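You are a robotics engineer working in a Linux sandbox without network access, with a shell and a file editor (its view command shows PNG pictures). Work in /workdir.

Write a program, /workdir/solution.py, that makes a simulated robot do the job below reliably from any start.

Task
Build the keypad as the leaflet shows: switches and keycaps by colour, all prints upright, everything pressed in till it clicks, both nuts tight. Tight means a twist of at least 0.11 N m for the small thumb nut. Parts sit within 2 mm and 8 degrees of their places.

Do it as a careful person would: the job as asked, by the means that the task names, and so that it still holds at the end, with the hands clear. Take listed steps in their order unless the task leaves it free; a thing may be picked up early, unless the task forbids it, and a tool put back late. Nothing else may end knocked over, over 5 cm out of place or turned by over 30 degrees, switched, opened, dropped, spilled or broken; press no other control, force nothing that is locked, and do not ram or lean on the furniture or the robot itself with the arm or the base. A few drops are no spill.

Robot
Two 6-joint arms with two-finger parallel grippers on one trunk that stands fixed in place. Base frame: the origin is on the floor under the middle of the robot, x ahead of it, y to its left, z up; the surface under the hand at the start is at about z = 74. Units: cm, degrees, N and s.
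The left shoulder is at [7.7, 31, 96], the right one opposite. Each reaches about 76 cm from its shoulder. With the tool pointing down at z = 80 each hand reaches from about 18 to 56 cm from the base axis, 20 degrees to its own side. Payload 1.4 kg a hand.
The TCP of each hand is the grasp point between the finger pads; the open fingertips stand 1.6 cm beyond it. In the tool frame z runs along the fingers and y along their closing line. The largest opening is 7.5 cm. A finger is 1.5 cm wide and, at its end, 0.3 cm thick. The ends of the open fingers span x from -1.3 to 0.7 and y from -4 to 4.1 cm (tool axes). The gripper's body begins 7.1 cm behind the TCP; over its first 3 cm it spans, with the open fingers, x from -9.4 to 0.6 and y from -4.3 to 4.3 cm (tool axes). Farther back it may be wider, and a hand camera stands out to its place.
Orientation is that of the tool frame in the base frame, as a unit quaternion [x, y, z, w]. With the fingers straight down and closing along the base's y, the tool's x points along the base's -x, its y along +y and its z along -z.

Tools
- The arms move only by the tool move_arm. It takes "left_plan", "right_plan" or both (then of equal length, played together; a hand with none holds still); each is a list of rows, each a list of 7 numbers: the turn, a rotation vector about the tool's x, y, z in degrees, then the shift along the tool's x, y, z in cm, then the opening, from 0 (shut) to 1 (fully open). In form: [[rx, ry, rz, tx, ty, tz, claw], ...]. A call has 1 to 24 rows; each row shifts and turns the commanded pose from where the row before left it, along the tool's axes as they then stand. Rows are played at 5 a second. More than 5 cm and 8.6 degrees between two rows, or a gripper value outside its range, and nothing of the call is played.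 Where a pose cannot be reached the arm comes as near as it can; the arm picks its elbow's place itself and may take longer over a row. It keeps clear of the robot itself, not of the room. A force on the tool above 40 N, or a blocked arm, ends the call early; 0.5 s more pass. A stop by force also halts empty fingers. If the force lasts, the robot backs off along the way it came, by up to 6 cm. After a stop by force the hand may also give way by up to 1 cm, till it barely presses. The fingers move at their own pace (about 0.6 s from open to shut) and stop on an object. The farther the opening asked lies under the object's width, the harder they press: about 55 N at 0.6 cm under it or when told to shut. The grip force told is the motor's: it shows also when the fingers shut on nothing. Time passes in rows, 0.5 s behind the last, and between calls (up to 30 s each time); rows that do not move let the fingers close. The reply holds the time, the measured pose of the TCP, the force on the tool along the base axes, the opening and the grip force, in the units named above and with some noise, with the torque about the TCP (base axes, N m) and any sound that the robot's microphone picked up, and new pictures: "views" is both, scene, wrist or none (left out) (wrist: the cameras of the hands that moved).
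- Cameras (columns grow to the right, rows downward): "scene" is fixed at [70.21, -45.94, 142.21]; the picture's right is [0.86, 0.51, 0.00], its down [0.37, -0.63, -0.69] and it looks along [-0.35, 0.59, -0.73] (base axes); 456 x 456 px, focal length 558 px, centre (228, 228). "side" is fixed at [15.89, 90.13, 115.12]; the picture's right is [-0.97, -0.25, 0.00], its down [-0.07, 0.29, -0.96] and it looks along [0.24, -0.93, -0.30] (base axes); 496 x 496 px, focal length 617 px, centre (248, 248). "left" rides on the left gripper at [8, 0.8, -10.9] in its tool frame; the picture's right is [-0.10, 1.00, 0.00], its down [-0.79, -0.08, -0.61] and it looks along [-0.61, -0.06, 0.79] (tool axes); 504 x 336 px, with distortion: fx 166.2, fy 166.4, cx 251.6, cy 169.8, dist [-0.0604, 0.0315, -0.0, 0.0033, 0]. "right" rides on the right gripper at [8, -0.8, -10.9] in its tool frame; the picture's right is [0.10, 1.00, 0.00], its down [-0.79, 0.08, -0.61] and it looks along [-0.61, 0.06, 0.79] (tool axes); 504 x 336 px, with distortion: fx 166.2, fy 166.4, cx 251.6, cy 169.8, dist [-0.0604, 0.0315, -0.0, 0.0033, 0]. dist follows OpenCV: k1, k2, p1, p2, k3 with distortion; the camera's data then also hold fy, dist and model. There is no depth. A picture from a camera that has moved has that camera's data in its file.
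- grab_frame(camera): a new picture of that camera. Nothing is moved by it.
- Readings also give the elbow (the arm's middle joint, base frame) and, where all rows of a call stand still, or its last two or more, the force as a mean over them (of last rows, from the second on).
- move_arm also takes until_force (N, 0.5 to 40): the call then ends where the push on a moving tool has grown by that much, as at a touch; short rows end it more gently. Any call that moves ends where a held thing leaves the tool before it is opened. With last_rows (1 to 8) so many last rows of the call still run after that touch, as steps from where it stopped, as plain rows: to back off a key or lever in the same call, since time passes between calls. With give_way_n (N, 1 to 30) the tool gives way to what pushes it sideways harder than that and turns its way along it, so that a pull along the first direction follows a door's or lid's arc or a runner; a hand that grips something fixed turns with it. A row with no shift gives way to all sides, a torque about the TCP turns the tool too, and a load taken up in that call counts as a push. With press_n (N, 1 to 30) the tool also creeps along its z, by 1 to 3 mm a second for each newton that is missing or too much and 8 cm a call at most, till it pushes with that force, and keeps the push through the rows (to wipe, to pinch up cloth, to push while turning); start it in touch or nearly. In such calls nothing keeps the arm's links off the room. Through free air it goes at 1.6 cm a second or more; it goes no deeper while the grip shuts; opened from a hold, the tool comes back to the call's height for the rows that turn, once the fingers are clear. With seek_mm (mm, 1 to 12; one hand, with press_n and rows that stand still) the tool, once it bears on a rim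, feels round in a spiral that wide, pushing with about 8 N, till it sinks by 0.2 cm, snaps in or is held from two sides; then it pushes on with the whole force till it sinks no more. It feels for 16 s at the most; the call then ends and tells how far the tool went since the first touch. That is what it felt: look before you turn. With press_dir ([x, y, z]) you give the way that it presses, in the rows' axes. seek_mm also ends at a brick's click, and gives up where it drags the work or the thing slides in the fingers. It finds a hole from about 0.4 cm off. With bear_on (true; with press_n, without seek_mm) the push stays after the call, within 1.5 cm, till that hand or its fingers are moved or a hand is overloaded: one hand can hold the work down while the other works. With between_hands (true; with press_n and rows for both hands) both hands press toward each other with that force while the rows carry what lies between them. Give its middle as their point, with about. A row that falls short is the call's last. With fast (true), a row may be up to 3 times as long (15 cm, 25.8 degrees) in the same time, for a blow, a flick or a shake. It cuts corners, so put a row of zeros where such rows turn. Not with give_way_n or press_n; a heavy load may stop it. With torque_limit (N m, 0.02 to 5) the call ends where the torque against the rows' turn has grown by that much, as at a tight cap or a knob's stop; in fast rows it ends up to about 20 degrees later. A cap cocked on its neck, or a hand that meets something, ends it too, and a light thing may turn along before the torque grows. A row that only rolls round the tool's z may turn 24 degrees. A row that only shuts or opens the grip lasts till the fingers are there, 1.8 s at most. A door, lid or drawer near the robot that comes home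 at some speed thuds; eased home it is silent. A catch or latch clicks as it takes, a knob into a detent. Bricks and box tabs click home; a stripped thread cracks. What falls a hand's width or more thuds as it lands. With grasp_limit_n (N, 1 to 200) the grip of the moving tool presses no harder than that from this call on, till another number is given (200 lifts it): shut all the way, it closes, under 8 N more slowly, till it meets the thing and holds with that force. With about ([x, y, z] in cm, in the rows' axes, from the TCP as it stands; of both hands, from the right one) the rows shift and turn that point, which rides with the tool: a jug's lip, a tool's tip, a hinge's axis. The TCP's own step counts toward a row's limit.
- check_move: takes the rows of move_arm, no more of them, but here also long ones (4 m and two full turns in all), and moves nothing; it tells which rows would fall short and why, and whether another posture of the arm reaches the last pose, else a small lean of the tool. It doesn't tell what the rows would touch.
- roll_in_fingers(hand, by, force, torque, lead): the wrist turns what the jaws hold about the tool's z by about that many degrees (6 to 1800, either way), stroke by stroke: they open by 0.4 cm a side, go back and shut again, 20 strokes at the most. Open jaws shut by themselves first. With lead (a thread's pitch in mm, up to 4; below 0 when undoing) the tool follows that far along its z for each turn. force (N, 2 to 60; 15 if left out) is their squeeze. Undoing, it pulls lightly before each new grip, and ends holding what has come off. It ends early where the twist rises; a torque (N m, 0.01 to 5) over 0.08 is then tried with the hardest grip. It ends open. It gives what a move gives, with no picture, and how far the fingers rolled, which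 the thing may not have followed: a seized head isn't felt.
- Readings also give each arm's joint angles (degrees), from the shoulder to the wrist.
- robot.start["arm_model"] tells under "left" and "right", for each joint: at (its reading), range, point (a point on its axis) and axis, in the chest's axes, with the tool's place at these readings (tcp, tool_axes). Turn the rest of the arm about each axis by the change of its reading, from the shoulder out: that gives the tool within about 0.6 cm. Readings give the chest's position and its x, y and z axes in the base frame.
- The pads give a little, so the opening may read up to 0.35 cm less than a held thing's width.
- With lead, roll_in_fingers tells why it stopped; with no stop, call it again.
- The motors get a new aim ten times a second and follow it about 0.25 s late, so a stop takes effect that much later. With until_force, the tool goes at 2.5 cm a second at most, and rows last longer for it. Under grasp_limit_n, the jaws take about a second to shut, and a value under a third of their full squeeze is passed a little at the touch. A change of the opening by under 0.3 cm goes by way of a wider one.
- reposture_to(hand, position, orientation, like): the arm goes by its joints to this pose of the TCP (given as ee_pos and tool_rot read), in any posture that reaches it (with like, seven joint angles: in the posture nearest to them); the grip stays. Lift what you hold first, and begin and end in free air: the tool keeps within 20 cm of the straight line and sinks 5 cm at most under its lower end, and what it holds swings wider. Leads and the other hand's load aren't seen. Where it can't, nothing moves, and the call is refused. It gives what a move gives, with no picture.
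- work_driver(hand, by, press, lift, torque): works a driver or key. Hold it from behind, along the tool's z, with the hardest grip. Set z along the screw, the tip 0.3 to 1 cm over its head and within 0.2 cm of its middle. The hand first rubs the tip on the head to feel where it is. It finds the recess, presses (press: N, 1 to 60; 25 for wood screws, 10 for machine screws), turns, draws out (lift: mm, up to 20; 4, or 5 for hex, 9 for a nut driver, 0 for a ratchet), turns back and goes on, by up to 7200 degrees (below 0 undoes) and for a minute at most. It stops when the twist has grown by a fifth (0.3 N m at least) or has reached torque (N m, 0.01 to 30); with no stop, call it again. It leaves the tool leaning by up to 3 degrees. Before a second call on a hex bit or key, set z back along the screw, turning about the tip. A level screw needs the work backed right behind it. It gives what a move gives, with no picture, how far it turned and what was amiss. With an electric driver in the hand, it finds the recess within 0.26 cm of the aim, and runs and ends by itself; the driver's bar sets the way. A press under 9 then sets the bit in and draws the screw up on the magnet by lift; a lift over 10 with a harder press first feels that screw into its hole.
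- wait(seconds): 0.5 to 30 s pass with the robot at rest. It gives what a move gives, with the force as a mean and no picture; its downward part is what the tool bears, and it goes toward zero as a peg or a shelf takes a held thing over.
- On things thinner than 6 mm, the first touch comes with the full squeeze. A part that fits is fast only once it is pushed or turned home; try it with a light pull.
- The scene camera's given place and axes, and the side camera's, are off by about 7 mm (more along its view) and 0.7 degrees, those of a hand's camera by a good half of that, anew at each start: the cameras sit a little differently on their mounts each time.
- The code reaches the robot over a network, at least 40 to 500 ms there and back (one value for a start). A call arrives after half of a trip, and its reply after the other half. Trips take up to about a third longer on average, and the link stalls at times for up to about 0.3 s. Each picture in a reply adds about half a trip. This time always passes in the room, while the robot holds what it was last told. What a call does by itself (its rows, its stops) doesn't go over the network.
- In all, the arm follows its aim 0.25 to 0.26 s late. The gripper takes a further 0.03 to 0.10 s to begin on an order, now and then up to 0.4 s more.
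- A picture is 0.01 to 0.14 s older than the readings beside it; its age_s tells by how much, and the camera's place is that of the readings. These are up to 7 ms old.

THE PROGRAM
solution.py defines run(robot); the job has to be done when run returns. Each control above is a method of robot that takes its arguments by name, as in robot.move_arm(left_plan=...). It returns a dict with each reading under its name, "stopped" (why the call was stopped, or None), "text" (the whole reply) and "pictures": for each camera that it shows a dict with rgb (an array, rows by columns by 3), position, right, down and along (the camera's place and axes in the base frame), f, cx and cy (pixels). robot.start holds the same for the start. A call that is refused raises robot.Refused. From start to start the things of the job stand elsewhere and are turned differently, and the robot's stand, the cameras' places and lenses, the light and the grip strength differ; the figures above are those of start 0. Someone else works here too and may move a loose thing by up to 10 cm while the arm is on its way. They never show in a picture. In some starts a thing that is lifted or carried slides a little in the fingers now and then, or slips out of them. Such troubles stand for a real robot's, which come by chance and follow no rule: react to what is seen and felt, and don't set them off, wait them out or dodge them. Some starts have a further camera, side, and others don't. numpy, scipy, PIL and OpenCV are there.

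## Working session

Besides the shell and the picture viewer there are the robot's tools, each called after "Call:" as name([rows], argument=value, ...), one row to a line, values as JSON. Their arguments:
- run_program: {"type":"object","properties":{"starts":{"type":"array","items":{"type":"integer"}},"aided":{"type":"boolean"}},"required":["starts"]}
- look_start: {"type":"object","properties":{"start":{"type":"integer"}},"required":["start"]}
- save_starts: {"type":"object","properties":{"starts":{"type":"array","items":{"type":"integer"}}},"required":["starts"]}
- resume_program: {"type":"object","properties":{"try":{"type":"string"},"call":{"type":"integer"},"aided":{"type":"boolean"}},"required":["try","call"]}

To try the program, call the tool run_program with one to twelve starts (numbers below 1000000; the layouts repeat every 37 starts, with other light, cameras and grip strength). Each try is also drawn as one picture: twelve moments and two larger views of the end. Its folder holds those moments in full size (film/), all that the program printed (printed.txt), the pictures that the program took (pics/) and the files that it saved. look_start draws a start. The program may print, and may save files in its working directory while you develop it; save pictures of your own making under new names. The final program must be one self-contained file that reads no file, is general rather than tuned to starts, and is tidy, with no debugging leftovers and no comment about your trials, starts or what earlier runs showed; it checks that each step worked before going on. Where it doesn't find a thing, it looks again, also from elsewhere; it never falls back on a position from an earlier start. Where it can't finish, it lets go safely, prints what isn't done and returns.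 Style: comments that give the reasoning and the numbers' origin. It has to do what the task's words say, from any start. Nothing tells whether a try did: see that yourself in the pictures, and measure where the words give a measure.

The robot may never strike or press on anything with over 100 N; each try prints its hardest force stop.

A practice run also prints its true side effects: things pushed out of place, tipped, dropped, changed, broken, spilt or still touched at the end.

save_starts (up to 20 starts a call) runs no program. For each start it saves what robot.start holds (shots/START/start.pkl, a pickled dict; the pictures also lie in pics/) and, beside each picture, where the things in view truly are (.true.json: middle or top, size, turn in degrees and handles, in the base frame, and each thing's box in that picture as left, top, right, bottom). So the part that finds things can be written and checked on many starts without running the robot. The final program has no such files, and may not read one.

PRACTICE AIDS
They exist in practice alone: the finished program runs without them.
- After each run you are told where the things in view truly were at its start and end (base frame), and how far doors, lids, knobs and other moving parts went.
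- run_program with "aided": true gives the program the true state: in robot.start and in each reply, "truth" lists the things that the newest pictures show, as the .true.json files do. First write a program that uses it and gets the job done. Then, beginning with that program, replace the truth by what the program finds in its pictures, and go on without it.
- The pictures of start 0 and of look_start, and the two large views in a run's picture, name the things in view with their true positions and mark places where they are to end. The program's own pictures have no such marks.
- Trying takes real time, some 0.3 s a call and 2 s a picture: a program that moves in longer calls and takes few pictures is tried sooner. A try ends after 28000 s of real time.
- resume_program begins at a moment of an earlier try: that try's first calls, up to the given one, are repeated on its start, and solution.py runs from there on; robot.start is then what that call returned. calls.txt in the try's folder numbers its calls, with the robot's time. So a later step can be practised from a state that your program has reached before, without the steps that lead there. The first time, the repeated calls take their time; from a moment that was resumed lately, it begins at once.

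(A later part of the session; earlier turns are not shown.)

```bash
cd /workdir; cat src/e_arm.py; cat src/g_plan.py
```

```text
# ---------------------------------------------------------------- the arms

DOWN = np.diag([-1.0, 1.0, -1.0])       # fingers straight down, closing along y
FULL_OPENING = 7.5
# Where the hand cameras ride on the tool by design (place in cm, turn in degrees).
MOUNTS = {'left': ((8.01, 0.775, -10.835), (-28.47, -31.36, 91.76)),
          'right': ((8.01, -0.777, -10.84), (-30.59, -27.71, 81.10))}
MOUNT_SPREAD = np.r_[np.full(3, 0.005), np.full(3, 0.3)]
# The robot keeps a ball round each gripper and one round its camera (middle in tool axes, radius)
# off the front top edge (x, z) of its own body. Fitted to the answers of check_move.
BALLS = [((-4.3, 0, -5.8), 9.7), ((8.3, 0, -12.1), 4.9)]
BODY = np.array([13.9, 83.0])
# The body as the hand cameras see it: a slab that overhangs the table's near edge.
SLAB_FRONT = 17.3
SLAB = box(0, 0, 81.5, 85.2, 2 * SLAB_FRONT, 100, 'none')


def body_room(read):
    return min(norm(np.maximum(read(middle)[::2] - BODY, 0)) - radius for middle, radius in BALLS)


class Chain:
    """The six joints of an arm, from the robot's own model."""

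    JOINTS = [0, 1, 3, 4, 5, 6]         # the model's third joint is a dummy

    def __init__(self, model, chest):
        self.zero = np.array(model['at'])[self.JOINTS]
        self.low, self.high = np.array(model['range'])[self.JOINTS].T
        self.points = chest(np.array(model['point'])[self.JOINTS])
        self.axes = unit(np.array(model['axis'])[self.JOINTS]) @ chest.R.T
        self.tool = chest * Pose(model['tcp'], Rotation.from_matrix(np.array(model['tool_axes']).T).as_matrix())

    def forward(self, joints):
        """The tool's pose, and how it is nudged by one degree of each joint."""
        R, p, axes, points = np.eye(3), np.zeros(3), [], []
        for axis, point, angle in zip(self.axes, self.points, np.radians(joints - self.zero)):
            axes.append(R @ axis)
            points.append(R @ point + p)
            R = R @ turn(axis * angle)
            p = points[-1] - R @ point
        tool = Pose(p, R) * self.tool
        return tool, np.radians(np.c_[axes, np.cross(axes, tool.p - points)].T)

    def inverse(self, pose, joints):
        """Joint angles for a pose, by damped least squares, and by how much they miss it (cm)."""
        weight = np.array([20, 20, 20, 1, 1, 1])
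        for _ in range(30):
            tool, J = self.forward(joints)
            miss, J = pose.minus(tool) * weight, J * weight[:, None]
            if norm(miss) < 0.002:
                break
            step = np.linalg.solve(J.T @ J + 3e-4 * np.eye(6), J.T @ miss)
            joints = np.clip(joints + step * min(1, 25 / abs(step).max()), self.low, self.high)
        return joints, norm(miss)


class Arm:
    """One arm. Its methods speak of the tool's true pose; `errors` links that to the readings.

    errors: per joint an offset, a part that grows with the angle and a part that grows with
    the weight's lever (degrees); then a shift of the shoulder and a nudge of the camera."""

    SPREAD = np.r_[np.full(6, 3.0), np.full(12, 1.0), np.full(3, 0.3)]
    STIFFNESS = np.array([80, 80, 80, 10, 10, 10.0])       # N m per radian, from the force readings
    MIDDLE = np.array([0, 35, 85, 55, 90, 0.0])      # a usual working posture

    def __init__(self, robot, name):
        start = robot.start
        self.robot, self.name, self.side = robot, name, 1 if name == 'left' else -1
        self.chain = Chain(start['arm_model'][name], Pose(start['chest position'], np.array(start['chest axes']).T))
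        self.shoulder = self.chain.points[0]
        self.design = Pose(MOUNTS[name][0], turn(np.radians(MOUNTS[name][1])))
        self.errors, self.sounds = np.zeros(27), []
        self.note(start)
        self.aim, self.claw, self.astray = self.read, min(1.0, self.opening / FULL_OPENING), True
        self.slip = np.zeros(6)         # what the errors left unexplained in the newest picture

    def note(self, reply):
        self.reply = reply
        self.read = Pose(reply[self.name + '_ee_pos'], Rotation.from_quat(reply[self.name + '_tool_rot']).as_matrix())
        self.joints = np.array(reply[self.name + '_joint angles'])[Chain.JOINTS]
        self.joints = self.chain.inverse(self.read, self.joints)[0]     # the pose is read more finely
        self.opening = reply[self.name + '_grip_width']
        self.force = np.array(reply[self.name + '_wrist_force'])  #D
        self.sounds += re.findall('snap|pop', ' '.join(re.findall('heard:.*', reply['text'])))

    @property
    def mount(self):
        return self.design.nudged(self.errors[21:])

    @property
    def tool(self):
        return self.corrected(self.read, self.joints)[0].nudged(self.slip)

    def corrected(self, read, joints):
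        """The true pose for a reading, and how it is nudged by each of the errors but the camera's."""
        told, J = self.chain.forward(joints)
        parts = np.c_[np.eye(6), np.diag((joints - self.MIDDLE) / 60), np.diag(np.degrees(J[5]) / 30)]
        true, J = self.chain.forward(joints + parts @ self.errors[:18])
        return (true * told.inv() * read).moved(self.errors[18:21]), np.c_[J @ parts, np.eye(6)[:, 3:]]

    def bearing(self, point):
        return float(np.degrees(np.arctan2(*(point - self.shoulder)[1::-1])))

    def solve(self, pose):
        """The reading and the joint angles at which the tool truly has this pose (None: out of reach)."""
        bearing = self.bearing(pose.p)
        roll = wrap(np.degrees(np.arctan2(-pose.R[0, 1], pose.R[1, 1])) - bearing)
        joints = self.MIDDLE + self.side * np.array([-bearing, 0, 0, 0, 0, np.clip(roll, -110, 110)])
        read = pose = pose.nudged(-self.slip)
        for _ in range(3):
            joints, miss = self.chain.inverse(read, joints)
            if miss > 3:
                break
            read = read * self.corrected(read, joints)[0].inv() * pose
        return (read, joints) if miss < 0.02 else (None, None)

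    def leant(self, pose):
        """The pose with the fingers leaning away from the shoulder as far as it takes to reach it."""
        outward = about_z(self.bearing(pose.p))
        for lean in range(0, 65, 8):
            leaning = Pose(pose.p, outward @ about_y(-lean) @ outward.T @ pose.R)
            if self.solve(leaning)[0]:
                return leaning
        return pose

    def rows_through(self, poses, scale=1.0):
        """Rows from the commanded pose through some others, and where they end. The robot rounds
        rows to hundredths, so each row also makes up for the rounding of the one before."""
        aim, rows = self.aim, []
        for pose in poses:
            start, step = aim, pose.minus(aim)
            n = int(max(1, np.ceil(max(norm(step[3:]) / 4.9, np.degrees(norm(step[:3])) / 8.4) / scale)))
            for k in range(1, n + 1):
                d = aim.inv() * start.nudged(step * k / n)
                row = np.round([*np.degrees(turn_vector(d.R)), *d.p, self.claw], 2)
                aim = aim * Pose(row[3:6], turn(np.radians(row[:3])))
                rows.append(row.tolist())
        return rows, aim

    def follow(self, poses, rest=0, **options):
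        """Command a row of poses (as they are to be read), then stand still for some rows.
        Tells whether all was played; if not, the robot has set the commanded pose anew."""
        rows, self.aim = self.rows_through(poses, 3 if options.get('fast') else 1)
        rows += [[0] * 6 + [self.claw]] * rest
        for k in range(0, len(rows), 24):
            self.note(self.robot.move_arm(**{self.name + '_plan': rows[k:k + 24]}, views='none', **options))
            if self.reply['stopped'] or 'out of reach' in self.reply['text']:
                self.aim, self.astray = self.read, True
                return False
        return True

    def play(self, path, rest=0, **options):
        """Command a row of joint angles."""
        return self.follow([self.chain.forward(joints)[0] for joints in path], rest, **options)

    @property
    def command(self):
        return self.chain.inverse(self.aim, self.joints)[0]

    def glide(self, joints, rows, rest=0, **options):
        return self.play(np.linspace(self.command, joints, rows + 1)[1:], rest, **options)

    def lead(self, joints, force):
        """How far the command has to lead each joint for the tool to push straight down with a force."""
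        return np.degrees(-force * np.degrees(self.chain.forward(joints)[1][5]) / 100 / self.STIFFNESS)

    def reach(self, pose):
        """The joint angles for a true pose."""
        joints = self.solve(pose)[1]
        if joints is None:
            raise Trouble(f'the {self.name} hand cannot reach {pose.p.round(1)}')
        return joints

    def allows(self, *poses):
        """Would the robot let the arm go through these poses? It keeps clear of its own body."""
        stations = [self.command, *map(self.reach, poses)]
        path = [joints for a, b in zip(stations, stations[1:]) for joints in np.linspace(a, b, 5)[1:]]
        rows = self.rows_through([self.chain.forward(joints)[0] for joints in path], 20)[0]
        return 'fall short' not in self.robot.check_move(**{self.name + '_plan': rows})['text']

    def rebase(self):
        """Rows are steps from the commanded pose, which no reading tells. A move by the joints sets it."""
        if self.astray:
            self.note(self.robot.reposture_to(hand=self.name, position=self.aim.p.tolist(),
                                              orientation=Rotation.from_matrix(self.aim.R).as_quat().tolist(),
                                              like=self.reply[self.name + '_joint angles']))
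            self.astray = False

    def move(self, pose, pace=4.5):
        """Go straight to a near pose, `pace` cm a row at most."""
        return self.follow(between(self.aim, self.chain.forward(self.reach(pose))[0], pace))

    def shift(self, step, pace=4.5):
        """Nudge the commanded pose by a shift, or by a turn and a shift (room axes)."""
        return self.follow(between(self.aim, self.aim.nudged(np.r_[np.zeros(6 - len(step)), step]), pace))

    def press(self, height, force):
        """Go straight down to a height, and push with a force if something holds the tool there."""
        joints = self.reach(Pose([*self.tool.p[:2], height], self.tool.R))
        self.glide(joints + self.lead(joints, force), 3, 1)

    def correction(self, miss):
        """The joints' turns that take out a sideways miss. The elbow and the shoulder, which have the most
        friction, are left alone; the shoulder makes up the height as it comes down."""
        weight, turns = np.array([4, 4, 8, 1, 1, 1]), np.zeros(6)
        J = self.chain.forward(self.joints)[1][:, [0, 1, 3, 4, 5]] * weight[:, None]
        turns[[0, 3, 4, 5]] = np.linalg.lstsq(J, miss * weight, rcond=None)[0][[0, 2, 3, 4]]
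        return turns

    @property
    def clicked(self):
        """A catch snaps as it takes, and pops as it lets go again."""
        return self.sounds[-1:] == ['snap']

    def ease(self):
        """Take most of the push off, lest the hand spring aside. A little stays: a catch holds little pull."""
        self.glide(self.joints + self.lead(self.joints, 1.5), 3)

    def grip(self, opening, **options):
        self.claw = min(1.0, opening / FULL_OPENING)
        self.follow([], 2, **options)

    def shoot(self):
        self.note(self.robot.move_arm(**{self.name + '_plan': [[0] * 6 + [self.claw]]}, views='wrist'))
        return Shot(self.reply['pictures'][self.name], self)

    def find_mount(self, shots):
        """Fit the open fingers' outline: that tells how the camera truly sits on the tool.
        In the mean of several pictures the fingers stay sharp and the background evens out."""
        shot = copy.copy(shots[0])
        shot.rgb = np.mean([s.rgb for s in shots], 0)
        ends = np.array([(a, b) for side in (-1, 1) for outline in [finger(FINGER, shot.opening, side)[::-side]]
                         for a, b in zip(outline, outline[1:])])
        edges = np.array([s[:6] for a, b in ends for s in edge_samples(a, b, UP, UP, False)])[::2]
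        nudge, prior = np.zeros(6), np.diag(MOUNT_SPREAD ** -2)
        for reach in (10, 7, 5, 4, 3, 2, 2, 1.5, 1.5):
            def seen(step, points=edges[:, :3]):
                return shot.pixels(self.design.nudged(nudge + step).inv()(points))
            pixels = seen(0)
            normals = unit((seen(0, edges[:, :3] + 0.01 * edges[:, 3:]) - pixels)[:, ::-1] * [1, -1])
            offset, strength = shot.edges_near(pixels, normals, reach, rising=True)
            J = np.stack([np.sum((seen(1e-4 * e) - pixels) * normals, 1) * 1e4 for e in np.eye(6)], 1)
            weight = (strength > 20) / (1 + (offset / (0.3 * reach)) ** 2) / Fit.EDGE_SD ** 2
            info = (J.T * weight) @ J + prior
            nudge = nudge + np.linalg.solve(info, (J.T * weight) @ offset - prior @ nudge)
        self.errors[21:], self.mount_covariance = nudge, np.linalg.inv(info)
        return float(np.mean((strength > 20) & (abs(offset) < 0.6)))


# ---------------------------------------------------------------- choosing a grasp

# Where the jaws take a part. x, y, tips: the place of the fingertips in its frame, high enough to clear
# the plate. length, width: what the jaws span along its x and y. step: degrees between the ways
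# they may close on it. side: how far they are tipped about its x.
Handle = namedtuple('Handle', 'tips length width step x y side', defaults=(0, 0, 0))
# symmetry: the least turn that makes no difference. rim, seat: the height of its foot above the table
# when it just misses its place, and when it is in. play: by how much it may be off and still go in.
Spec = namedtuple('Spec', 'handle symmetry rim seat play')
SPECS = {'board': Spec(Handle(-0.17, 16.8, 5.6, 180), 360, 3.25, 1.77, 0.10),
         'plate': Spec(Handle(0.0, 16.8, 5.6, 180), 360, 3.25, 2.0, 0.10),
         'nut': Spec(Handle(0.25, 1.6, 1.6, 30), 30, 3.32, 2.9, 0.06),
         'display': Spec(Handle(0.75, 3.9, 1.85, 90), 360, 2.42, 1.97, 0.07),
         'controller': Spec(Handle(0.75, 3.4, 1.75, 90), 360, 2.42, 1.97, 0.06),
         'switch': Spec(Handle(0.6, 1.55, 1.55, 90), 90, 2.42, 1.97, 0.09),
         'cap': Spec(Handle(0.2, 1.8, 1.8, 90), 360, 3.45, 3.17, 0.12),
         'knob': Spec(Handle(0.4, 1.95, 1.95, 30), 30, 3.7, 2.9, 0.12)}
LEANS = (0, 8, -8, 16, -16, 24, -24, 32, -32, 39)       # at more than that the hand meets the table
HOVER = 2.5             # the hand looks from so far above a grasp
SPARE = 1.4             # and opens so much wider than the part


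def handles(kind):
    """A small part is held by its middle, a long one also off it. Where that is out of reach, the board
    can be lifted by a shaft and the plate with the jaws tipped, which is good for carrying only."""
    middle = SPECS[kind].handle
    if kind == 'board':
        return [middle._replace(x=x) for x in (0, -4, 4)] + [Handle(0.85, 0.6, 0.6, 30, x, y) for x, y in SHAFTS]
    if kind == 'plate':
        return [middle._replace(x=x, side=side) for x in (0, -4, 4) for side in (0, -8, 8, -16, 16)]
    return [middle]


def hand_points(opening):
    """Points on the fingers, the gripper's body (from the task) and the camera, in tool axes."""
    outline = np.vstack([np.linspace(a, b, 4, endpoint=False) for a, b in zip(FINGER, FINGER[1:])])
    outline = np.vstack([outline, outline[outline[:, 0] < 0] + [0, 0.25, 0], outline * [1, 0, 1]])
    body = [(x, y, -7.1) for x in np.linspace(-9.4, 0.6, 8) for y in np.linspace(-4.3, 4.3, 7)]
    camera = [(x, y, -9.0) for x in (4, 6, 8, 10) for y in (-2.5, 0, 2.5)]
    return np.vstack([finger(outline, opening, -1), finger(outline, opening, 1), body, camera])


def gap(points, shape):
    """The least distance from the points to a shape's bodies (a lower bound; below 0 inside)."""
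    return min(((points @ normals.T - offsets).max(1).min() for normals, offsets, _ in shape.bodies), default=9.0)


class Grasp:
    """A way to hold a part by a handle: the jaws are turned by `heading` about the part's upright,
    and lean by `lean` about their closing line. `tool` is their pose in the part's frame."""

    def __init__(self, arm, handle, heading, lean):
        self.arm, self.handle, self.heading, self.lean = arm, handle, heading, lean
        self.key, self.rough = (arm, handle, lean, heading), bool(handle.y or handle.side)
        self.width = handle.width if heading % 180 == 0 else handle.length
        self.opening = min(FULL_OPENING, self.width + SPARE)
        R = about_x(handle.side) @ about_z(heading) @ about_y(-lean) @ DOWN
        # The tip's middle is at tool x = 0.15; a lean brings one of its corners, 0.55 off, down.
        # With the jaws tipped, the higher finger still has to reach the part's foot.
        height = handle.tips + abs(np.sin(np.radians([lean, handle.side]))) @ [0.55, -self.width / 2]
        self.tool = Pose([handle.x, handle.y, height] - R @ [0.15, 0, TIP], R)

    def shortfall(self, pose):
        """By how much the table keeps the fingers off their place, with the part at a pose."""
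        return max(0, TABLE - (pose * self.tool)(hand_points(self.width))[:, 2].min())

    def at(self, pose):
        return (pose * self.tool).raised(self.shortfall(pose))

    def blind(self, pose):
        """Does the robot's body hide the part from the hand's camera?"""
        tool = pose * self.tool
        return SLAB.hides(tool.p[None], tool.raised(HOVER)(self.arm.mount.p))[0]


class Planner:
    """Weighs the ways to carry one part to its place, by a cost in which 1 is a slight drawback."""

    def __init__(self, bench, thing):
        self.bench, self.terrain, self.thing = bench, bench.terrain, thing
        self.others = [other for other in bench.world.things if other is not thing]
        self.spec, self.long = SPECS[thing.kind], thing.kind in LONG_PARTS
        self.verdicts, self.neighbours = {}, {}

    def around(self, pose):
        """The shape of the other things near a pose."""
        if pose not in self.neighbours:
            self.neighbours[pose] = joined(t.shape.hiding().at(t.pose) for t in self.others
                                           if norm(t.pose.p - pose.p) < 8 + 9 * self.long + 9 * (t.kind in LONG_PARTS))
        return self.neighbours[pose]

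    def strain(self, grasp, pose, spare=SPARE):
        """How awkward a grasp is with the part at a pose and the jaws that much wider than it."""
        tool = grasp.at(pose)
        points = tool(hand_points(grasp.width + spare))
        bound, likely = self.terrain.depths(points[points[:, 2] > TABLE + 0.05])
        if likely.max() > 2:
            return np.inf
        read, joints = grasp.arm.solve(tool.raised(HOVER))
        if joints is None or abs(joints[5]) > 112 or joints[2] < 20:
            return np.inf
        body = body_room(read.raised(-HOVER))
        if body < -0.3:
            return np.inf
        # Each term: how far something falls below what is comfortable, in units of a slight drawback.
        lacks = [(60 - joints[2]) / 20, (abs(joints[5]) - 85) / 25, (1.0 - body) / 0.4, grasp.shortfall(pose) / 0.07,
                 (0.15 - gap(points, self.around(pose))) / 0.1, (likely.max() - 1) / 0.4, (min(bound.max(), 5) - 1) / 2.5]
        return np.sum(np.maximum(lacks, 0) ** 2) + 25 * np.mean(bound > 0) + 3 * grasp.blind(pose)

    def allowed(self, grasp, pose):
        key = grasp, pose
        if key not in self.verdicts:
            tool = grasp.at(pose)
            self.verdicts[key] = grasp.arm.solve(tool)[0] and self.bench.allows(grasp.arm, tool.raised(HOVER), tool)
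        return self.verdicts[key]

    def options(self, pose, placing):
        """(cost, grasp) of all that reaches the part at a pose, the cheapest first. A lean costs, above all
        in placing, as it flattens the camera's view and lets the wrist give way."""
        found = []
        for arm, handle, lean in product(self.bench.arms, handles(self.thing.kind), LEANS):
            for heading in range(0, 360, handle.step):
                grasp = Grasp(arm, handle, heading, lean)
                if norm((pose(grasp.tool.p) - arm.shoulder)[:2]) < 56 + lean / 3 and not (placing and grasp.rough):
                    cost = self.strain(grasp, pose, 0.6 if placing else SPARE) + abs(handle.x) / 5 + abs(handle.side) / 8 \
                        + (1 if placing else 0.3) * ((lean / 20) ** 2 + abs(lean) / 40)
                    found.append((cost + 2 * self.thing.failures.count(grasp.key), grasp))
        return sorted((option for option in found if option[0] < np.inf), key=lambda option: option[0])

    def spots(self, *arms):
        """(cost, pose) of places to set the part down, handy for these arms. There is seldom room
        for a long part on the table, but it can lie across the keypad, above all the small ones."""
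        places = self.terrain.points[::4, ::4, 0].reshape(-1, 3).astype(float)
        cost = sum(((np.hypot(*(places - arm.shoulder)[:, :2].T) - 38) / 6) ** 2 for arm in arms) \
            + (np.maximum(0, 32 - places[:, 0]) / 4) ** 2 + (np.maximum(0, abs(places[:, 1]) - 22) / 4) ** 2
        size = np.array([self.spec.handle.length, self.spec.handle.width, 0]) / 2
        outline = size * [(x, y, 0) for x in np.linspace(-1, 1, 13) for y in (-1, 0, 1)]
        found, free = [], self.terrain.free(self.others)
        for yaw in range(0, 360, 30):
            room = free[self.terrain.cells(places[:, None] + outline @ about_z(yaw).T)].min(1)
            total = cost + np.where(room > 0.5, (np.maximum(0, 2.6 - room) / 0.6) ** 2, np.inf)
            found += [(0.2 * total[k], standing(*places[k, :2], yaw)) for k in np.argsort(total)[:2] if total[k] < np.inf]
        if self.long and self.bench.pad in self.others:
            for yaw in (70, 90, 110, 250, 270, 290):
                pose = self.bench.pad.pose * standing(0, 0, yaw, self.spec.seat - 0.1)
                found.append(((min(0, gap(pose.raised(0.2)(outline), self.around(pose))) / 0.1) ** 2, pose))
        return found

    def spot(self, grasp):
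        """Where best to set the part down from a grasp."""
        spots = [(cost + self.strain(grasp, pose), pose) for cost, pose in self.spots(grasp.arm)]
        return next((pose for cost, pose in sorted(spots, key=lambda spot: spot[0])
                     if cost < np.inf and self.allowed(grasp, pose)), None)

    def detours(self, picks, places):
        """Plans in which the part is set down once and taken anew."""
        def best(options, spot):
            return sorted(((cost + self.strain(grasp, spot), grasp) for cost, grasp in options), key=lambda o: o[0])[:2]
        n = 40 if self.long else 5
        return [(cost + s + t, a, b, spot) for cost, spot in self.spots(picks[0][1].arm, places[0][1].arm)
                for (s, a), (t, b) in product(best(picks[:n], spot), best(places[:n], spot))]

    def plan(self, target):
        """(grasp, pose, final): how to pick the part up, where to put it, and whether that is the target.
        The pose may differ from the target by a turn that the part's symmetry allows."""
        source = self.thing.upright
        picks, places = self.options(source, False), self.options(target, True)
        plans = [(s + t, a, b, None) for s, a in picks for t, b in places
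                 if a.key[:3] == b.key[:3] and (a.heading - b.heading) % self.spec.symmetry == 0]
        extra = 5 if self.long else 2.5         # what a detour costs
        if picks and places and min([plan[0] for plan in plans] + [np.inf]) > picks[0][0] + places[0][0] + extra - 1:
            plans += [(cost + extra, *rest) for cost, *rest in self.detours(picks, places)]
        for cost, a, b, spot in sorted(plans, key=lambda plan: plan[0])[:60]:
            if cost < np.inf and self.allowed(a, source) and self.allowed(b, target) \
                    and (not spot or self.allowed(a, spot) and self.allowed(b, spot)):
                say('  plan', self.thing.name, 'cost', float(cost), a.arm.name, a.heading, a.lean, tuple(a.handle)[4:], 'direct' if not spot else ('via', ps(spot), b.arm.name, b.heading, b.lean, b.handle.x))  #D
                return a, spot or target * Pose(R=about_z(b.heading - a.heading)), not spot
        raise Trouble(f'no hand can bring the {self.thing.name} to its place')
```

```bash
cd /workdir; cat src/h_bench.py; cat src/c_parts.py; cat exp/dbg.py; cat tools/rep.py tools/taps.py tools/ed.py
```

```text
# ---------------------------------------------------------------- moving about and looking

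CRUISE = TABLE + 8.7    # with the TCP so high, a held part passes 2 cm over the finished keypad
# Where each hand first looks from: x, y toward its own side, z, roll and lean. The postures differ
# widely, so that the joints' errors can be told apart.
SURVEY = [(30, 26, 91, 0, 0), (44, 23, 90, 70, 0), (46, 12, 87, -80, 0), (41, 3, 87, 0, 0),
          (31, 5, 87, 75, 0), (36, 12, 86, -20, 24), (27, 15, 89, -60, 0)]


class Bench:
    """The two arms at the table, and what they know of it."""

    def __init__(self, robot):
        self.arms = [Arm(robot, 'left'), Arm(robot, 'right')]
        self.terrain, self.world, self.busy = Terrain(), None, None
        self.pad = Thing('base', Pose(), 'black')       # it takes on the shape of all that is put on it
        self.wanted = [('board', 'green'), ('plate', 'white'), *SMALL_PARTS]    # the parts that lie about
        self.clues, self.covered, self.decoys = [], [], []      # where things were lost, hidden or falsely found

    def travel(self, arm, goal, opening=None, load=np.zeros((0, 3))):
        """Go up, across and down to a pose. load: the corners of a held part, in tool axes.
        The way across goes by the joints, so it stays within reach."""
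        if self.busy not in (None, arm):
            self.park(self.busy)
        self.busy = arm
        arm.rebase()
        if opening:
            arm.claw = opening / FULL_OPENING
        hand = np.vstack([hand_points(FULL_OPENING), load])

        def lift(pose):
            return max(0, min(max(CRUISE - pose.p[2], self.terrain.lift(pose(hand))), TABLE + 17 - pose.p[2]))
        first, last = (arm.reach(arm.leant(pose.raised(lift(pose)))) for pose in (arm.tool, goal))
        pace = np.array([10, 8, 10, 14, 14, 18]) * (0.55 if len(load) else 1)    # degrees a row; gently with a part
        path = np.linspace(first, last, 2 + int(np.max(abs(last - first) / pace)))
        for joints in path[1:-1]:
            told, J = arm.chain.forward(joints)
            joints[1] += lift(arm.corrected(told, joints)[0]) / J[5, 1]

        def out(pose):
            """The robot keeps its hands off its body, but knows nothing of a long part in them."""
            return pose.moved([np.max(SLAB_FRONT + 2 - pose(load)[:, 0], initial=0), 0, 0])
        across, end = [out(arm.chain.forward(joints)[0]) for joints in path], arm.chain.forward(arm.reach(goal))[0]
        poses = [*between(arm.aim, out(arm.aim), 1), *between(out(arm.aim), across[0], 3.5), *across, across[-1],
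                 *between(across[-1], out(end), 2.5), *between(out(end), end, 1)]
        if not arm.follow(poses, fast=True):
            raise Trouble(f'the {arm.name} arm was stopped on its way')

    def park(self, arm):
        self.busy = None
        self.travel(arm, Pose([24, 38 * arm.side, 94], DOWN), FULL_OPENING)
        self.busy = None

    def allows(self, arm, *poses):
        """Can an arm go through these poses, once the other is out of its way?"""
        if arm.allows(*poses):
            return True
        if self.busy in (None, arm):
            return False
        self.park(self.busy)
        return arm.allows(*poses)

    def survey(self):
        """Look over the table with both hands, calibrate them by that, and list what lies there."""
        for arm in self.arms:
            self.park(arm)
        shots = []
        for arm in self.arms:
            for x, y, z, roll, lean in SURVEY:
                p = np.array([x, arm.side * y, z])
                R = about_z(arm.bearing(p)) @ about_y(-lean) @ about_z(arm.side * roll) @ DOWN
                with suppress(Trouble):
                    self.travel(arm, arm.leant(Pose(p, R)))
                shots.append(arm.shoot())
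            own = shots[-len(SURVEY):]
            share = arm.find_mount(own)
            say('mount', arm.name, share)  #D
            arm.table_colour = table_colour(own)
            for shot in own:
                shot.locate()
                shot.mask_gripper()
        # The views of the middle go first, as they share the most spots.
        self.world = calibrate(self.arms, [shots[k + first] for first in (0, 7) for k in (3, 4, 5, 2, 1, 6, 0)])
        self.adopt(shots)
        self.update(shots)
        for thing in self.world.things:
            thing.sure &= thing.kind in LONG_PARTS or not self.terrain.crowded(thing.pose.p)

    def sight(self, shot, thing, reach, load):
        """The fit of a known thing in a picture, if it shows well there."""
        long = thing.kind in LONG_PARTS
        seen = shot.pose.inv()(thing.pose.p)
        if norm(seen) > 2.8 * (shot.pose.p[2] - TABLE) or not (long or seen[2] > 3 and shot.clear(shot.pixels(seen), 0)):
            return None
        others = joined(t.shape.hiding().at(t.pose) for t in self.world.things if t is not thing
                        and norm(t.pose.p - thing.pose.p) < 5 + 9 * long + 9 * (t.kind in LONG_PARTS))
        fit = Fit([shot], thing.shape, thing.pose, np.minimum(thing.spread, [0.03, 0.03, 0.1, 0.4, 0.4, 0.2])
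                  + [0.003, 0.003, 0, 0, 0, 0.05], reach, others + load + SLAB)
        if long: shot.long[thing.kind] = (round(fit.share, 2), fit.count)  #D
        return fit if fit.share > 0.45 and (fit.count > 40 if long else fit.in_view > 0.5) else None

    def update(self, shots, load=NOTHING):
        """Bring the map up to date with new pictures. Tells which things they show."""
        for shot in shots: shot.long = {}  #D
        for reach in (6, 2):
            fits = [(shot, thing, self.sight(shot, thing, reach, load)) for shot in shots for thing in self.world.things]
            fits = [(shot, thing, fit) for shot, thing, fit in fits if fit]
            self.world.adjust([Sighting(shot, thing, fit.pose, fit.info, fit.pull) for shot, thing, fit in fits],
                              keep=reach == 2)
        for shot, thing, fit in fits:
            if fit.in_view > 0.9:
                vote(shot, thing, thing.turns())
        for shot in shots:
            self.terrain.carve(shot, self.world.things)
            keep(self, shot, fits)  #D
        return [thing for _, thing, _ in fits]

    def look(self, arm, thing=None, load=NOTHING):
        """Take a picture, above all of one thing. Returns it, and whether that thing is where it was."""
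        shot = arm.shoot()
        for other in self.world.things:
            # Anything may have been nudged; the thing in question is to follow this picture alone.
            self.world.loosen(other, np.minimum(other.spread, [0.01, 0.01, 0.02, 0.15, 0.15, 0.05])
                              * (other.spread > 0.01) * (1 if other is thing else 0.1))
        shown = self.update([shot], load)
        arm.slip = shot.slip
        return shot, thing in shown

    def view(self, place, roll=0, height=CRUISE, thing=None):
        """Look at a place from above, with the nearer hand if it can."""
        for arm in sorted(self.arms, key=lambda arm: norm(place[:2] - arm.shoulder[:2])):
            outward = about_z(arm.bearing(np.r_[place[:2], 0]))
            p = arm.shoulder + outward[:, 0] * np.clip(norm(place[:2] - arm.shoulder[:2]) - 4, 27, 54)
            pose = Pose([max(p[0], 28), p[1], height], outward @ about_z(roll) @ DOWN)
            with suppress(Trouble):
                pose = arm.leant(pose.raised(min(8, self.terrain.lift(pose(hand_points(FULL_OPENING))))))
                if self.allows(arm, pose):
                    self.travel(arm, pose, FULL_OPENING)
                    break
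        return self.look(self.busy or self.arms[0], thing)

    def missing(self):
        missing = list(self.wanted)
        for thing in self.world.things:
            if thing is not self.pad:
                missing.remove((thing.kind, thing.colour))
        return missing

    def adopt(self, shots):
        """Add to the map what some new pictures show of the things that are missing."""
        long = [Thing(kind, Pose(), colour) for kind, colour in self.missing()[::-1] if kind in LONG_PARTS]
        for thing in long + [self.pad] * (self.pad not in self.world.things):
            pose = find_long(shots, thing, [t.pose for t in self.world.things if t.kind in LONG_PARTS
                                            and (t is not self.pad or len(shots) > 3)])
            say('  adopt', thing.name, pose and ps(pose))  #D
            if pose:
                thing.pose = pose if thing is not self.pad else standing(*pose.p[:2], pose.yaw)
                thing.sure = True
                self.world.add(thing)
        small = [part for part in self.missing() if part[0] not in LONG_PARTS]
        for score, thing in find_small(shots, small, self.world.things) if small else ():
            decoy = any(name == thing.name and norm(p - thing.pose.p) < 1.5 for name, p in self.decoys)
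            if score > (0.75 if decoy else 0.4) and (thing.kind, thing.colour) in self.missing():
                thing.sure = score > 0.8 and not (len(shots) < 3 and self.terrain.crowded(thing.pose.p))
                self.world.add(thing)
                if len(shots) < 14 or score < 0.8: say('  adopt', thing.name, ps(thing.pose), float(score))  #D
        if len(shots) == 14: say('  missing', self.missing())  #D

    def confirm(self, thing, shot, shown):
        """Is the thing what and where it was taken to be? If not, the map is put right by this picture."""
        if shown and thing.kind not in LONG_PARTS:
            score, found = identify([shot], thing.pose.p)
            say('  identify', thing.name, '->', found and found.name, float(score), 'votes', thing.votes)  #D
            shown = score > 0.35 and (found.name == thing.name or score < 0.6)
        if not shown:
            say('  NOT THERE', thing.name, ps(thing.pose), shot.long)  #D
            self.world.drop(thing)
            self.clues.insert(0, thing.pose.p)
            self.decoys.append((thing.name, thing.pose.p))
            self.adopt([shot])
        thing.sure = shown or thing.sure and thing in self.world.things
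        return thing in self.world.things and shown

    def search(self, place, turn=0):
        self.adopt([self.view(place, turn + roll, CRUISE + 3)[0] for roll in (-35, 35)])

    def find(self, kind, colour, near):
        """A thing of this kind, the nearest to a point. If none is known, look where things were last
        seen, then over the whole table, and once more from other sides."""
        grid = [np.array([self.terrain.edge + x, y * side]) for side, ys in ((1, (8, 26)), (-1, (26, 8)))
                for y in ys for x in (10, 28, 42)[::1 if y == 8 else -1]]
        for place, turn in [*product(self.clues[:2] + self.covered, [0]), *product(grid, [0]), *product(grid, [50]), (None, 0)]:
            for _ in range(4):
                known = [t for t in self.world.things if t.kind == kind and (t is self.pad or t.colour == colour)]
                thing = min(known, key=lambda t: norm(t.pose.p - near) + 50 * (not t.sure), default=None)
                if thing and (thing.sure or self.confirm(thing, *self.view(thing.pose.p, thing=thing))):
                    return thing
            if place is not None:
                say('  search', kind, colour, place, turn)  #D
                self.search(place, turn)
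        raise NotFound(f'the {colour} {kind} is nowhere to be seen')


# ---------------------------------------------------------------- the keypad and its parts
# Sizes in cm, measured in close pictures. A part's frame is in the middle of its foot, with x along
# the row of keys (blue to white) and y toward the knobs, as it sits in the finished keypad.

LENGTH, WIDTH = 16.8, 5.6
KEY_COLOURS = ('blue', 'green', 'yellow', 'orange', 'red', 'white')     # left to right in the leaflet
KEYS = [(1.905 * (i - 2.5), -1.5) for i in range(6)]
STUDS = [(-7.4, -1.5), (7.4, -1.5)]
SHAFTS = [(-6.0, 1.5), (6.0, 1.5)]
WINDOWS = {'display': (-2.2, 1.5), 'controller': (2.3, 1.5)}


def joined(shapes):
    return sum(shapes, NOTHING)


def box(x, y, low, high, w, h, edges='outline'):
    return solid(rectangle(x, y, low, w, h), rectangle(x, y, high, w, h), edges=edges)


def post(x, y, low, high, r, n=20, edges='outline'):
    return solid(circle(x, y, low, r, n), circle(x, y, high, r, n), edges=edges)


def square(z, side):
    return rectangle(0, 0, z, side, side)


SHAPES = {
    'base': joined([box(0, 0, 0.17, 1.65, 17.72, 5.57),
                    *[box(x, 0, 1.65, 2.2, 0.34, 5.57) for x in (-8.72, 8.72)],
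                    *[post(x, y, 1.85, 3.2, 0.18, 12) for x, y in STUDS]]),
    'board': joined([box(0, 0, 0, 0.14, LENGTH, WIDTH),
                     *[mark(circle(x, y, 0.14, 0.215, 8)) for x, y in STUDS + KEYS],
                     *[box(x, y, 0.14, 0.68, 1.2, 1.2, 'top') + post(x, y, 0.68, 2.1, 0.3, 8, 'none') for x, y in SHAFTS]]),
    'plate': joined([box(0, 0, 0, 0.4, LENGTH, WIDTH, 'none'), mark(rectangle(0, 0, 0.4, LENGTH, WIDTH)),
                     *[mark(rectangle(x, y, 0.4, 1.4, 1.4)) for x, y in KEYS],
                     *[mark(rectangle(x, y, 0.4, 1.28, 1.28)) for x, y in SHAFTS],
                     *[mark(circle(x, y, 0.4, 0.21, 8)) for x, y in STUDS],
                     mark(rectangle(*WINDOWS['display'], 0.4, 3.0, 1.0)),
                     mark(rectangle(*WINDOWS['controller'], 0.4, 3.06, 1.79))]),
    'nut': post(0, 0, 0.1, 1.02, 0.79) + mark(circle(0, 0, 1.08, 0.22, 8)),
    'display': box(0, 0, 0, 0.6, 2.91, 0.87) + box(0, 0, 0.6, 1.22, 3.92, 1.83),
    'controller': box(0, 0, 0, 1.13, 3.0, 1.7) + box(0, 0, 1.13, 1.23, 3.35, 1.72)
    + box(1.33, 0, 1.23, 1.47, 0.66, 0.83, 'top'),
    'switch': joined([solid(square(0, 1.25), square(0.45, 1.38)), solid(square(0.45, 1.54), square(1.12, 1.33), edges='top'),
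                      mark(square(1.12, 0.69)), box(0, 0, 1.12, 1.5, 0.4, 0.4, 'none')]),
    'cap': solid(square(0, 1.79), square(0.9, 1.55), square(1.07, 1.44)),
    'knob': post(0, 0, 0, 1.33, 0.965) + mark(circle(0, 0, 1.48, 0.79)),
}
LONG_PARTS = ('base', 'board', 'plate')

# Colours as multiples of the table's.
PAINT = {'blue': (0.45, 0.61, 0.95), 'green': (0.52, 0.84, 0.53), 'yellow': (1.36, 1.09, 0.42),
         'orange': (1.29, 0.73, 0.41), 'red': (1.12, 0.47, 0.44), 'white': (1.44, 1.33, 1.25),
         'brass': (1.07, 0.83, 0.42), 'black': (0.26, 0.24, 0.25), 'navy': (0.33, 0.33, 0.38),
         'purple': (0.61, 0.39, 0.66), 'steel': (1.05, 0.98, 0.95)}


def mirrored(*half):
    """An outline that is symmetric about the x axis, from its upper half."""
    return np.array([*half, *[(x, -y) for x, y in half[::-1]]])


FORWARD = mirrored((-0.42, 0.31), (0.0, 0.02), (0.0, 0.31), (0.46, 0.0))
PRINTS = {'blue': (-FORWARD, 'white'),
          'green': (mirrored((-0.28, 0.39), (0.38, 0.0)), 'white'),
          'yellow': (FORWARD, 'black'),
          'orange': (mirrored((-0.35, 0.27), (0.02, 0.27), (0.02, 0.4), (0.45, 0.0))[:, ::-1], 'black'),
          'red': (mirrored((-0.38, 0.17), (-0.05, 0.17), (0.36, 0.44)), 'white'),
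          'white': (mirrored((-0.42, 0.13), (0.0, 0.13), (0.0, 0.35), (0.42, 0.0))[:, ::-1], 'black')}


def face(kind, colour):
    """A small part's top: its height, the half sizes of its inner part, and the patches on it."""
    if kind == 'cap':
        return 1.06, (0.56, 0.56), [PRINTS[colour]]
    if kind == 'switch':
        return 1.12, (0.56, 0.56), [(square(0, 0.69), 'black'), (square(0, 0.36), colour)]
    if kind == 'nut':
        return 1.07, (0.48, 0.48), [(circle(0, 0, 0, 0.22), 'black')]
    if kind == 'knob':
        return 1.47, (0.72, 0.72), [(circle(0, 0, 0, 1.1), 'steel'), (circle(0, 0, 0, 0.79), 'black')]
    if kind == 'display':
        return 1.22, (1.6, 0.68), [(rectangle(0, -0.47, 0, 3.0, 0.2), 'steel')]
    return 1.3, (1.56, 0.6), [(rectangle(0.2, 0, 0, 0.7, 0.7), 'black'), (rectangle(1.33, 0, 0, 0.66, 0.83), 'white')]


SMALL_PARTS = [('nut', 'brass'), ('nut', 'brass'), ('display', 'navy'), ('controller', 'purple'),
               *[(kind, colour) for kind in ('switch', 'cap') for colour in KEY_COLOURS],
               ('knob', 'black'), ('knob', 'black')]
import pickle,time,os
np.set_printoptions(precision=2, suppress=True, linewidth=170)
def kind_of(name):
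    for k,w in(('base','base'),('board','board'),('plate','plate'),('nut','nut'),('knob','knob'),('display','display'),('controller','controller'),('switch','key switch'),('cap','keycap')):
        if w in name: return k
def draw(shot,items,sc=2,crop=None):
    im=cv2.resize(shot.rgb[:,:,::-1].astype(np.uint8),None,fx=sc,fy=sc,interpolation=cv2.INTER_CUBIC)
    for sh,pose,*col in items:
        s=sh.seen_from(pose.inv()(shot.pose.p)); u=shot.project(pose(s[:,:3]))
        for a in u[shot.clear(u)]: cv2.circle(im,tuple(np.round((a+0.5)*sc-0.5).astype(int)),0 if sc<4 else 1,col[0] if col else(255,0,255),-1)
    return im if crop is None else im[crop[1]*sc:crop[3]*sc,crop[0]*sc:crop[2]*sc]
def truth_things(T):
    return [Thing(kind_of(t['name']),standing(*t['centre'][:2],t['yaw'],t['foot_top_z'][0]),t['name'].split()[0] if 'key' in t['name'].split()[1][:3] else None) for t in T if kind_of(t['name'])]
def say(*a):
    open('log.txt','a').write(' '.join(f'{x:.2f}' if isinstance(x,float) else str(x) for x in a)+'\n')
def ps(P): return f'[{P.p[0]:.2f} {P.p[1]:.2f} {P.p[2]:.2f} yaw {P.yaw:.1f} tilt {P.tilt:.1f}]'
#!/usr/bin/env python
"""compact report of a batch: python tools/rep.py 022 [starts]"""
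import sys,glob,re
run=sys.argv[1]; only=sys.argv[2:]
AB={'board':'Bo','plate':'Pl','nut':'Nu','display':'Di','controller':'Co','knob':'Kn'}
for d in sorted(glob.glob(f'/workdir/runs/{run}_start*'),key=lambda s:int(s.split('start')[1])):
    s=d.split('start')[1]
    if only and s not in only: continue
    try: L=open(d+'/log.txt').read().split('\n')
    except: print(s,'no log'); continue
    out=[];taps=0;ev='';last=''
    for l in L:
        if '[n ' in l: last=l[l.rindex('[n '):]
        if 'tap aim' in l: taps+=1
        if 'set down' in l: ev+='v'
        if l.startswith('   poke') and out: out[-1]+='p'+('*' if 'snap' in l else '')
        if 'pop' in l: ev+='(pop)'
        if l.startswith('  twist') and out: out[-1]+='+' if 'torque' in l else '-'
        if 'TROUBLE' in l: ev+='!('+' '.join(re.sub(r'\[n .*','',l.split('TROUBLE')[1]).split()[-3:])+')'
        if 'GAVE UP' in l: out.append(ev+'GAVEUP:'+' '.join(l.split()[2:4])); ev='';taps=0
        if '  search' in l: ev+='s'
        if '!!' in l and 'torque grew' not in l: ev+='!!'
        if l.startswith('  IN '):
            w=l.split(); nm=AB.get(w[1]) or w[2][0].upper()+w[1][0]; a=w[2] if w[1] in AB else w[3]
            out.append(f'{nm}{a[0].upper()}{taps}{ev}'); taps=0; ev=''
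        if l.startswith('  stopped'): out.append('scr'+l.split()[1]+ev); ev=''
    print(s,' '.join(out),ev,last)
"""one line per series of taps, in level tool axes (x toward the camera)"""
import sys,glob,pickle,numpy as np
np.set_printoptions(precision=2,suppress=True,linewidth=170,floatmode='fixed')
def series(run):
  for d in sorted(glob.glob(f'/workdir/runs/{run}_start*')):
    try: T=pickle.load(open(d+'/dev.pkl','rb'))['taps']
    except Exception as e: continue
    G=[]
    for t in T:
        if isinstance(t,str): G[-1]['ok']=True; continue
        if not G or G[-1]['ok'] or t[6] or t[0]!=G[-1]['t'][-1][0] or np.linalg.norm(t[2]-G[-1]['t'][-1][2])>1e-6 and not G[-1]['t'][-1][6]: G.append(dict(t=[],ok=False))
        G[-1]['t'].append(t)
    for g in G:
        name,arm,p,R,_,PR=g['t'][0][:6]
        y=R[:,1].copy(); y[2]=0; y/=np.linalg.norm(y); x=np.cross(y,[0,0,-1.]); A=np.c_[x,y,[0,0,1]]
        W=np.array([t[4][3:]+t[2]-p for t in g['t']])
        yield dict(start=d.split('start')[1],name=name,kind=name.split()[-1],arm=arm,ok=g['ok'],L=W@A,P=W@PR,rot=np.degrees([t[4][:3]@A for t in g['t']]),lean=np.degrees(np.arcsin(R[:,2]@x)),head=np.degrees(np.arctan2(*(x@PR)[1::-1])),shift=(g['t'][-1][2]-p)@A)
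if __name__=='__main__':
  least=int(sys.argv[2]) if len(sys.argv)>2 else 0
  for s in sorted(series(sys.argv[1]),key=lambda s:s['kind']):
    L=s['L']; m=L[:-1] if s['ok'] and len(L)>1 else L
    if len(L)>least: print(f"{s['start']:>3} {s['name'][:11]:11s} {s['arm'][0]} lean {s['lean']:3.0f} cam {s['head']:4.0f} n {len(L):2d} dz0 {L[0,2]:.2f} dz {np.median(m[:,2]):.2f}",('in %s pad %s'%(L[-1,:2],s['P'][-1,:2])) if s['ok'] else 'FAIL',s['rot'][-1].round(1))
def sub(f,a,b):
    f='/workdir/'+f; s=open(f).read(); assert s.count(a)==1,(f,s.count(a),a[:80]); open(f,'w').write(s.replace(a,b))
def cut(f,start,end,b):
    """replace from `start` up to (not including) `end`"""
    f='/workdir/'+f; s=open(f).read(); assert s.count(start)==1,(f,s.count(start),start); i=s.index(start); j=s.index(end,i+1) if end else len(s); open(f,'w').write(s[:i]+b+s[j:])
```

```bash
cd /workdir; python tools/rep.py 025 | cut -c1-420; grep -h "pop" runs/025_start*/texts.txt | wc -l; for d in runs/025_start*; do echo $d $(grep -c snap $d/texts.txt) $(grep -c pop $d/texts.txt); done
```

```text
14 BoR1 PlR1 NuL13 scr2016+ NuR16s!(where it was)ss scr2016+ DiR1 CoR5 SbL6p* SgR1p* CbR21ppp CbR13!(does not click)!(points another way) CgR0 KnL14ppp KnL2!(does not click) KnR13v  [n 818 t 1269 real 2700 cpu 59]
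17 BoL1 PlR0 NuR3 scr2088+ NuL1sssss scr2088- scr2088+ DiL8v CoL8p* SbL4(pop)(pop)(pop)p* SgL1p* CbR0!(where it was)!(points another way) CgL2 KnL1 KnL4  [n 604 t 1175 real 2314 cpu 54]
19 BoR1!(as they should)v PlR1 NuR1 scr2088+ NuL62!(finds no hole)v!(where it was)!(nut has slipped)v scr2200+ DiR24vp CoL1 !(to their place)sssssssssssssssssssssssssssssGAVEUP:controller purple SbR10vp* SgR8p* CbR60v!(finds no hole)v CgR11 KnR62!(finds no hole)v KnL53  [n 1440 t 2130 real 4470 cpu 95]
22 BoL1!(as they should)!(as they should)!!!(on its way)s PlR12 NuL1v scr2088+ NuL1!!!(on its way)s GAVEUP:nut brass DiL1 CoL5pp* CoL1!(does not click)!([37.1 11.4 78.5])ppp CoL4!(does not click)p* SbL1(pop)p* SgL1 CbL9 CgL5ppp CgL48!(does not click)!(cap has slipped)v!(points another way)ppp !(does not click)!(where it was)ssss!(where it was)ssssss!(to its place)!(to its place)GAVEUP:cap green KnL1!(where it was)v K
24 BoR32 BoR1!(on its studs) PlR1 NuL1 scr2016+ NuR6s scr2088+ DiR9p* CoR11p* CoR6!(does not click)!(controller has slipped)v!(points another way)p* CoR7!(does not click)!(controller has slipped)vppp CoR5!(does not click)vp* !(does not click)GAVEUP:controller purple SbL9p* SgL61!(finds no hole)v CbR5 CgR222(pop)!(finds no hole)v!(finds no hole)v!(finds no hole)v(pop) KnL2 KnL2  [n 1652 t 2433 real 5730 cpu 92]
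28 BoL2!!!(on its way)s PlL16 NuR3!(where it was) scr2088+ NuL7s scr2088+ DiL6v CoR7ppp* SbL3p* SgL2p* CbR0 CgL132!(finds no hole)v!(finds no hole)v KnL104!(finds no hole)v KnL2  [n 1236 t 1912 real 4163 cpu 70]
31 BoL164!(finds no hole)v!(finds no hole)v !(on its studs)!(where it was)vss!(to its place)!(to its place)!(to its place)!(to its place)GAVEUP:board green  [n 425 t 676 real 1127 cpu 42]
47 BoL1 PlL1 NuL9v!(nut has slipped)v scr2088+ NuL13s scr2016+ DiL7p* CoL3vppp CoL3!(does not click)!(controller has slipped)v!(points another way)!(where it was)p* !(does not click)v!(points another way)GAVEUP:controller purple SbL5p* SgL4 CbL0ppp !(does not click)!(points another way)!(finds no hole)v!(finds no hole)v!(finds no hole)v!(cap has slipped)v!(where it was)ssss!(to its place)GAVEUP:cap blue CgL1vppp !(do
53 BoR2ssssss PlL1v NuL3 scr2088+ NuR14 scr2088+ DiL1p* CoL4!(as they should)!(points another way)(pop)p* CoL56!(does not click)v!(points another way)!(finds no hole)vp* !(does not click)!(points another way)GAVEUP:controller purple SbL2p* SgL4 CbL0 CgL3 KnL1!(where it was)vs KnL4  [n 805 t 1340 real 2853 cpu 81]
71 BoL2v PlR2 NuR8 scr2160+ NuL1 scr2016+ DiR11v!(where it was)p DiR1!(does not click)!(points another way) CoL1vp* CoR2!(does not click)!(controller has slipped)vppp CoL1!(does not click)vp* !(does not click)v!(points another way)GAVEUP:controller purple SbL1p* SgR10p* CbR101!(finds no hole)v(pop) CgR25v(pop) KnR99!(where it was)!(finds no hole)v KnL37ss  [n 1464 t 2156 real 4590 cpu 89]
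74 BoL4 PlR5 NuL11 scr2016+ NuR2!(where it was)s!(where it was)ss scr2088+ DiR2p* CoL16v(pop)p* CoR1!(does not click)!(controller has slipped)v!(points another way)p* CoR1!(does not click)!(controller has slipped)v SbL2(pop)p* SgL3p* CbR19(pop)pp* CgR1 KnL1 KnR14  [n 804 t 1320 real 2664 cpu 65]
81 BoR1 PlL11 PlL2!(on its studs) NuL2!(where it was)s GAVEUP:nut brass NuL57s!(finds no hole)v GAVEUP:nut brass DiL3v CoL5 SbL3p* SgL7p* CbL19v CgL36v KnL7 KnL2  [n 797 t 1293 real 3053 cpu 67]
63
runs/025_start14 10 4
runs/025_start17 10 4
runs/025_start19 11 4
runs/025_start22 13 8
runs/025_start24 15 10
runs/025_start28 9 1
runs/025_start31
runs/025_start47 11 7
runs/025_start53 12 6
runs/025_start71 15 11
runs/025_start74 12 7
runs/025_start81 9 1grep: runs/025_start31/texts.txt: No such file or directory
grep: runs/025_start31/texts.txt: No such file or directory
```

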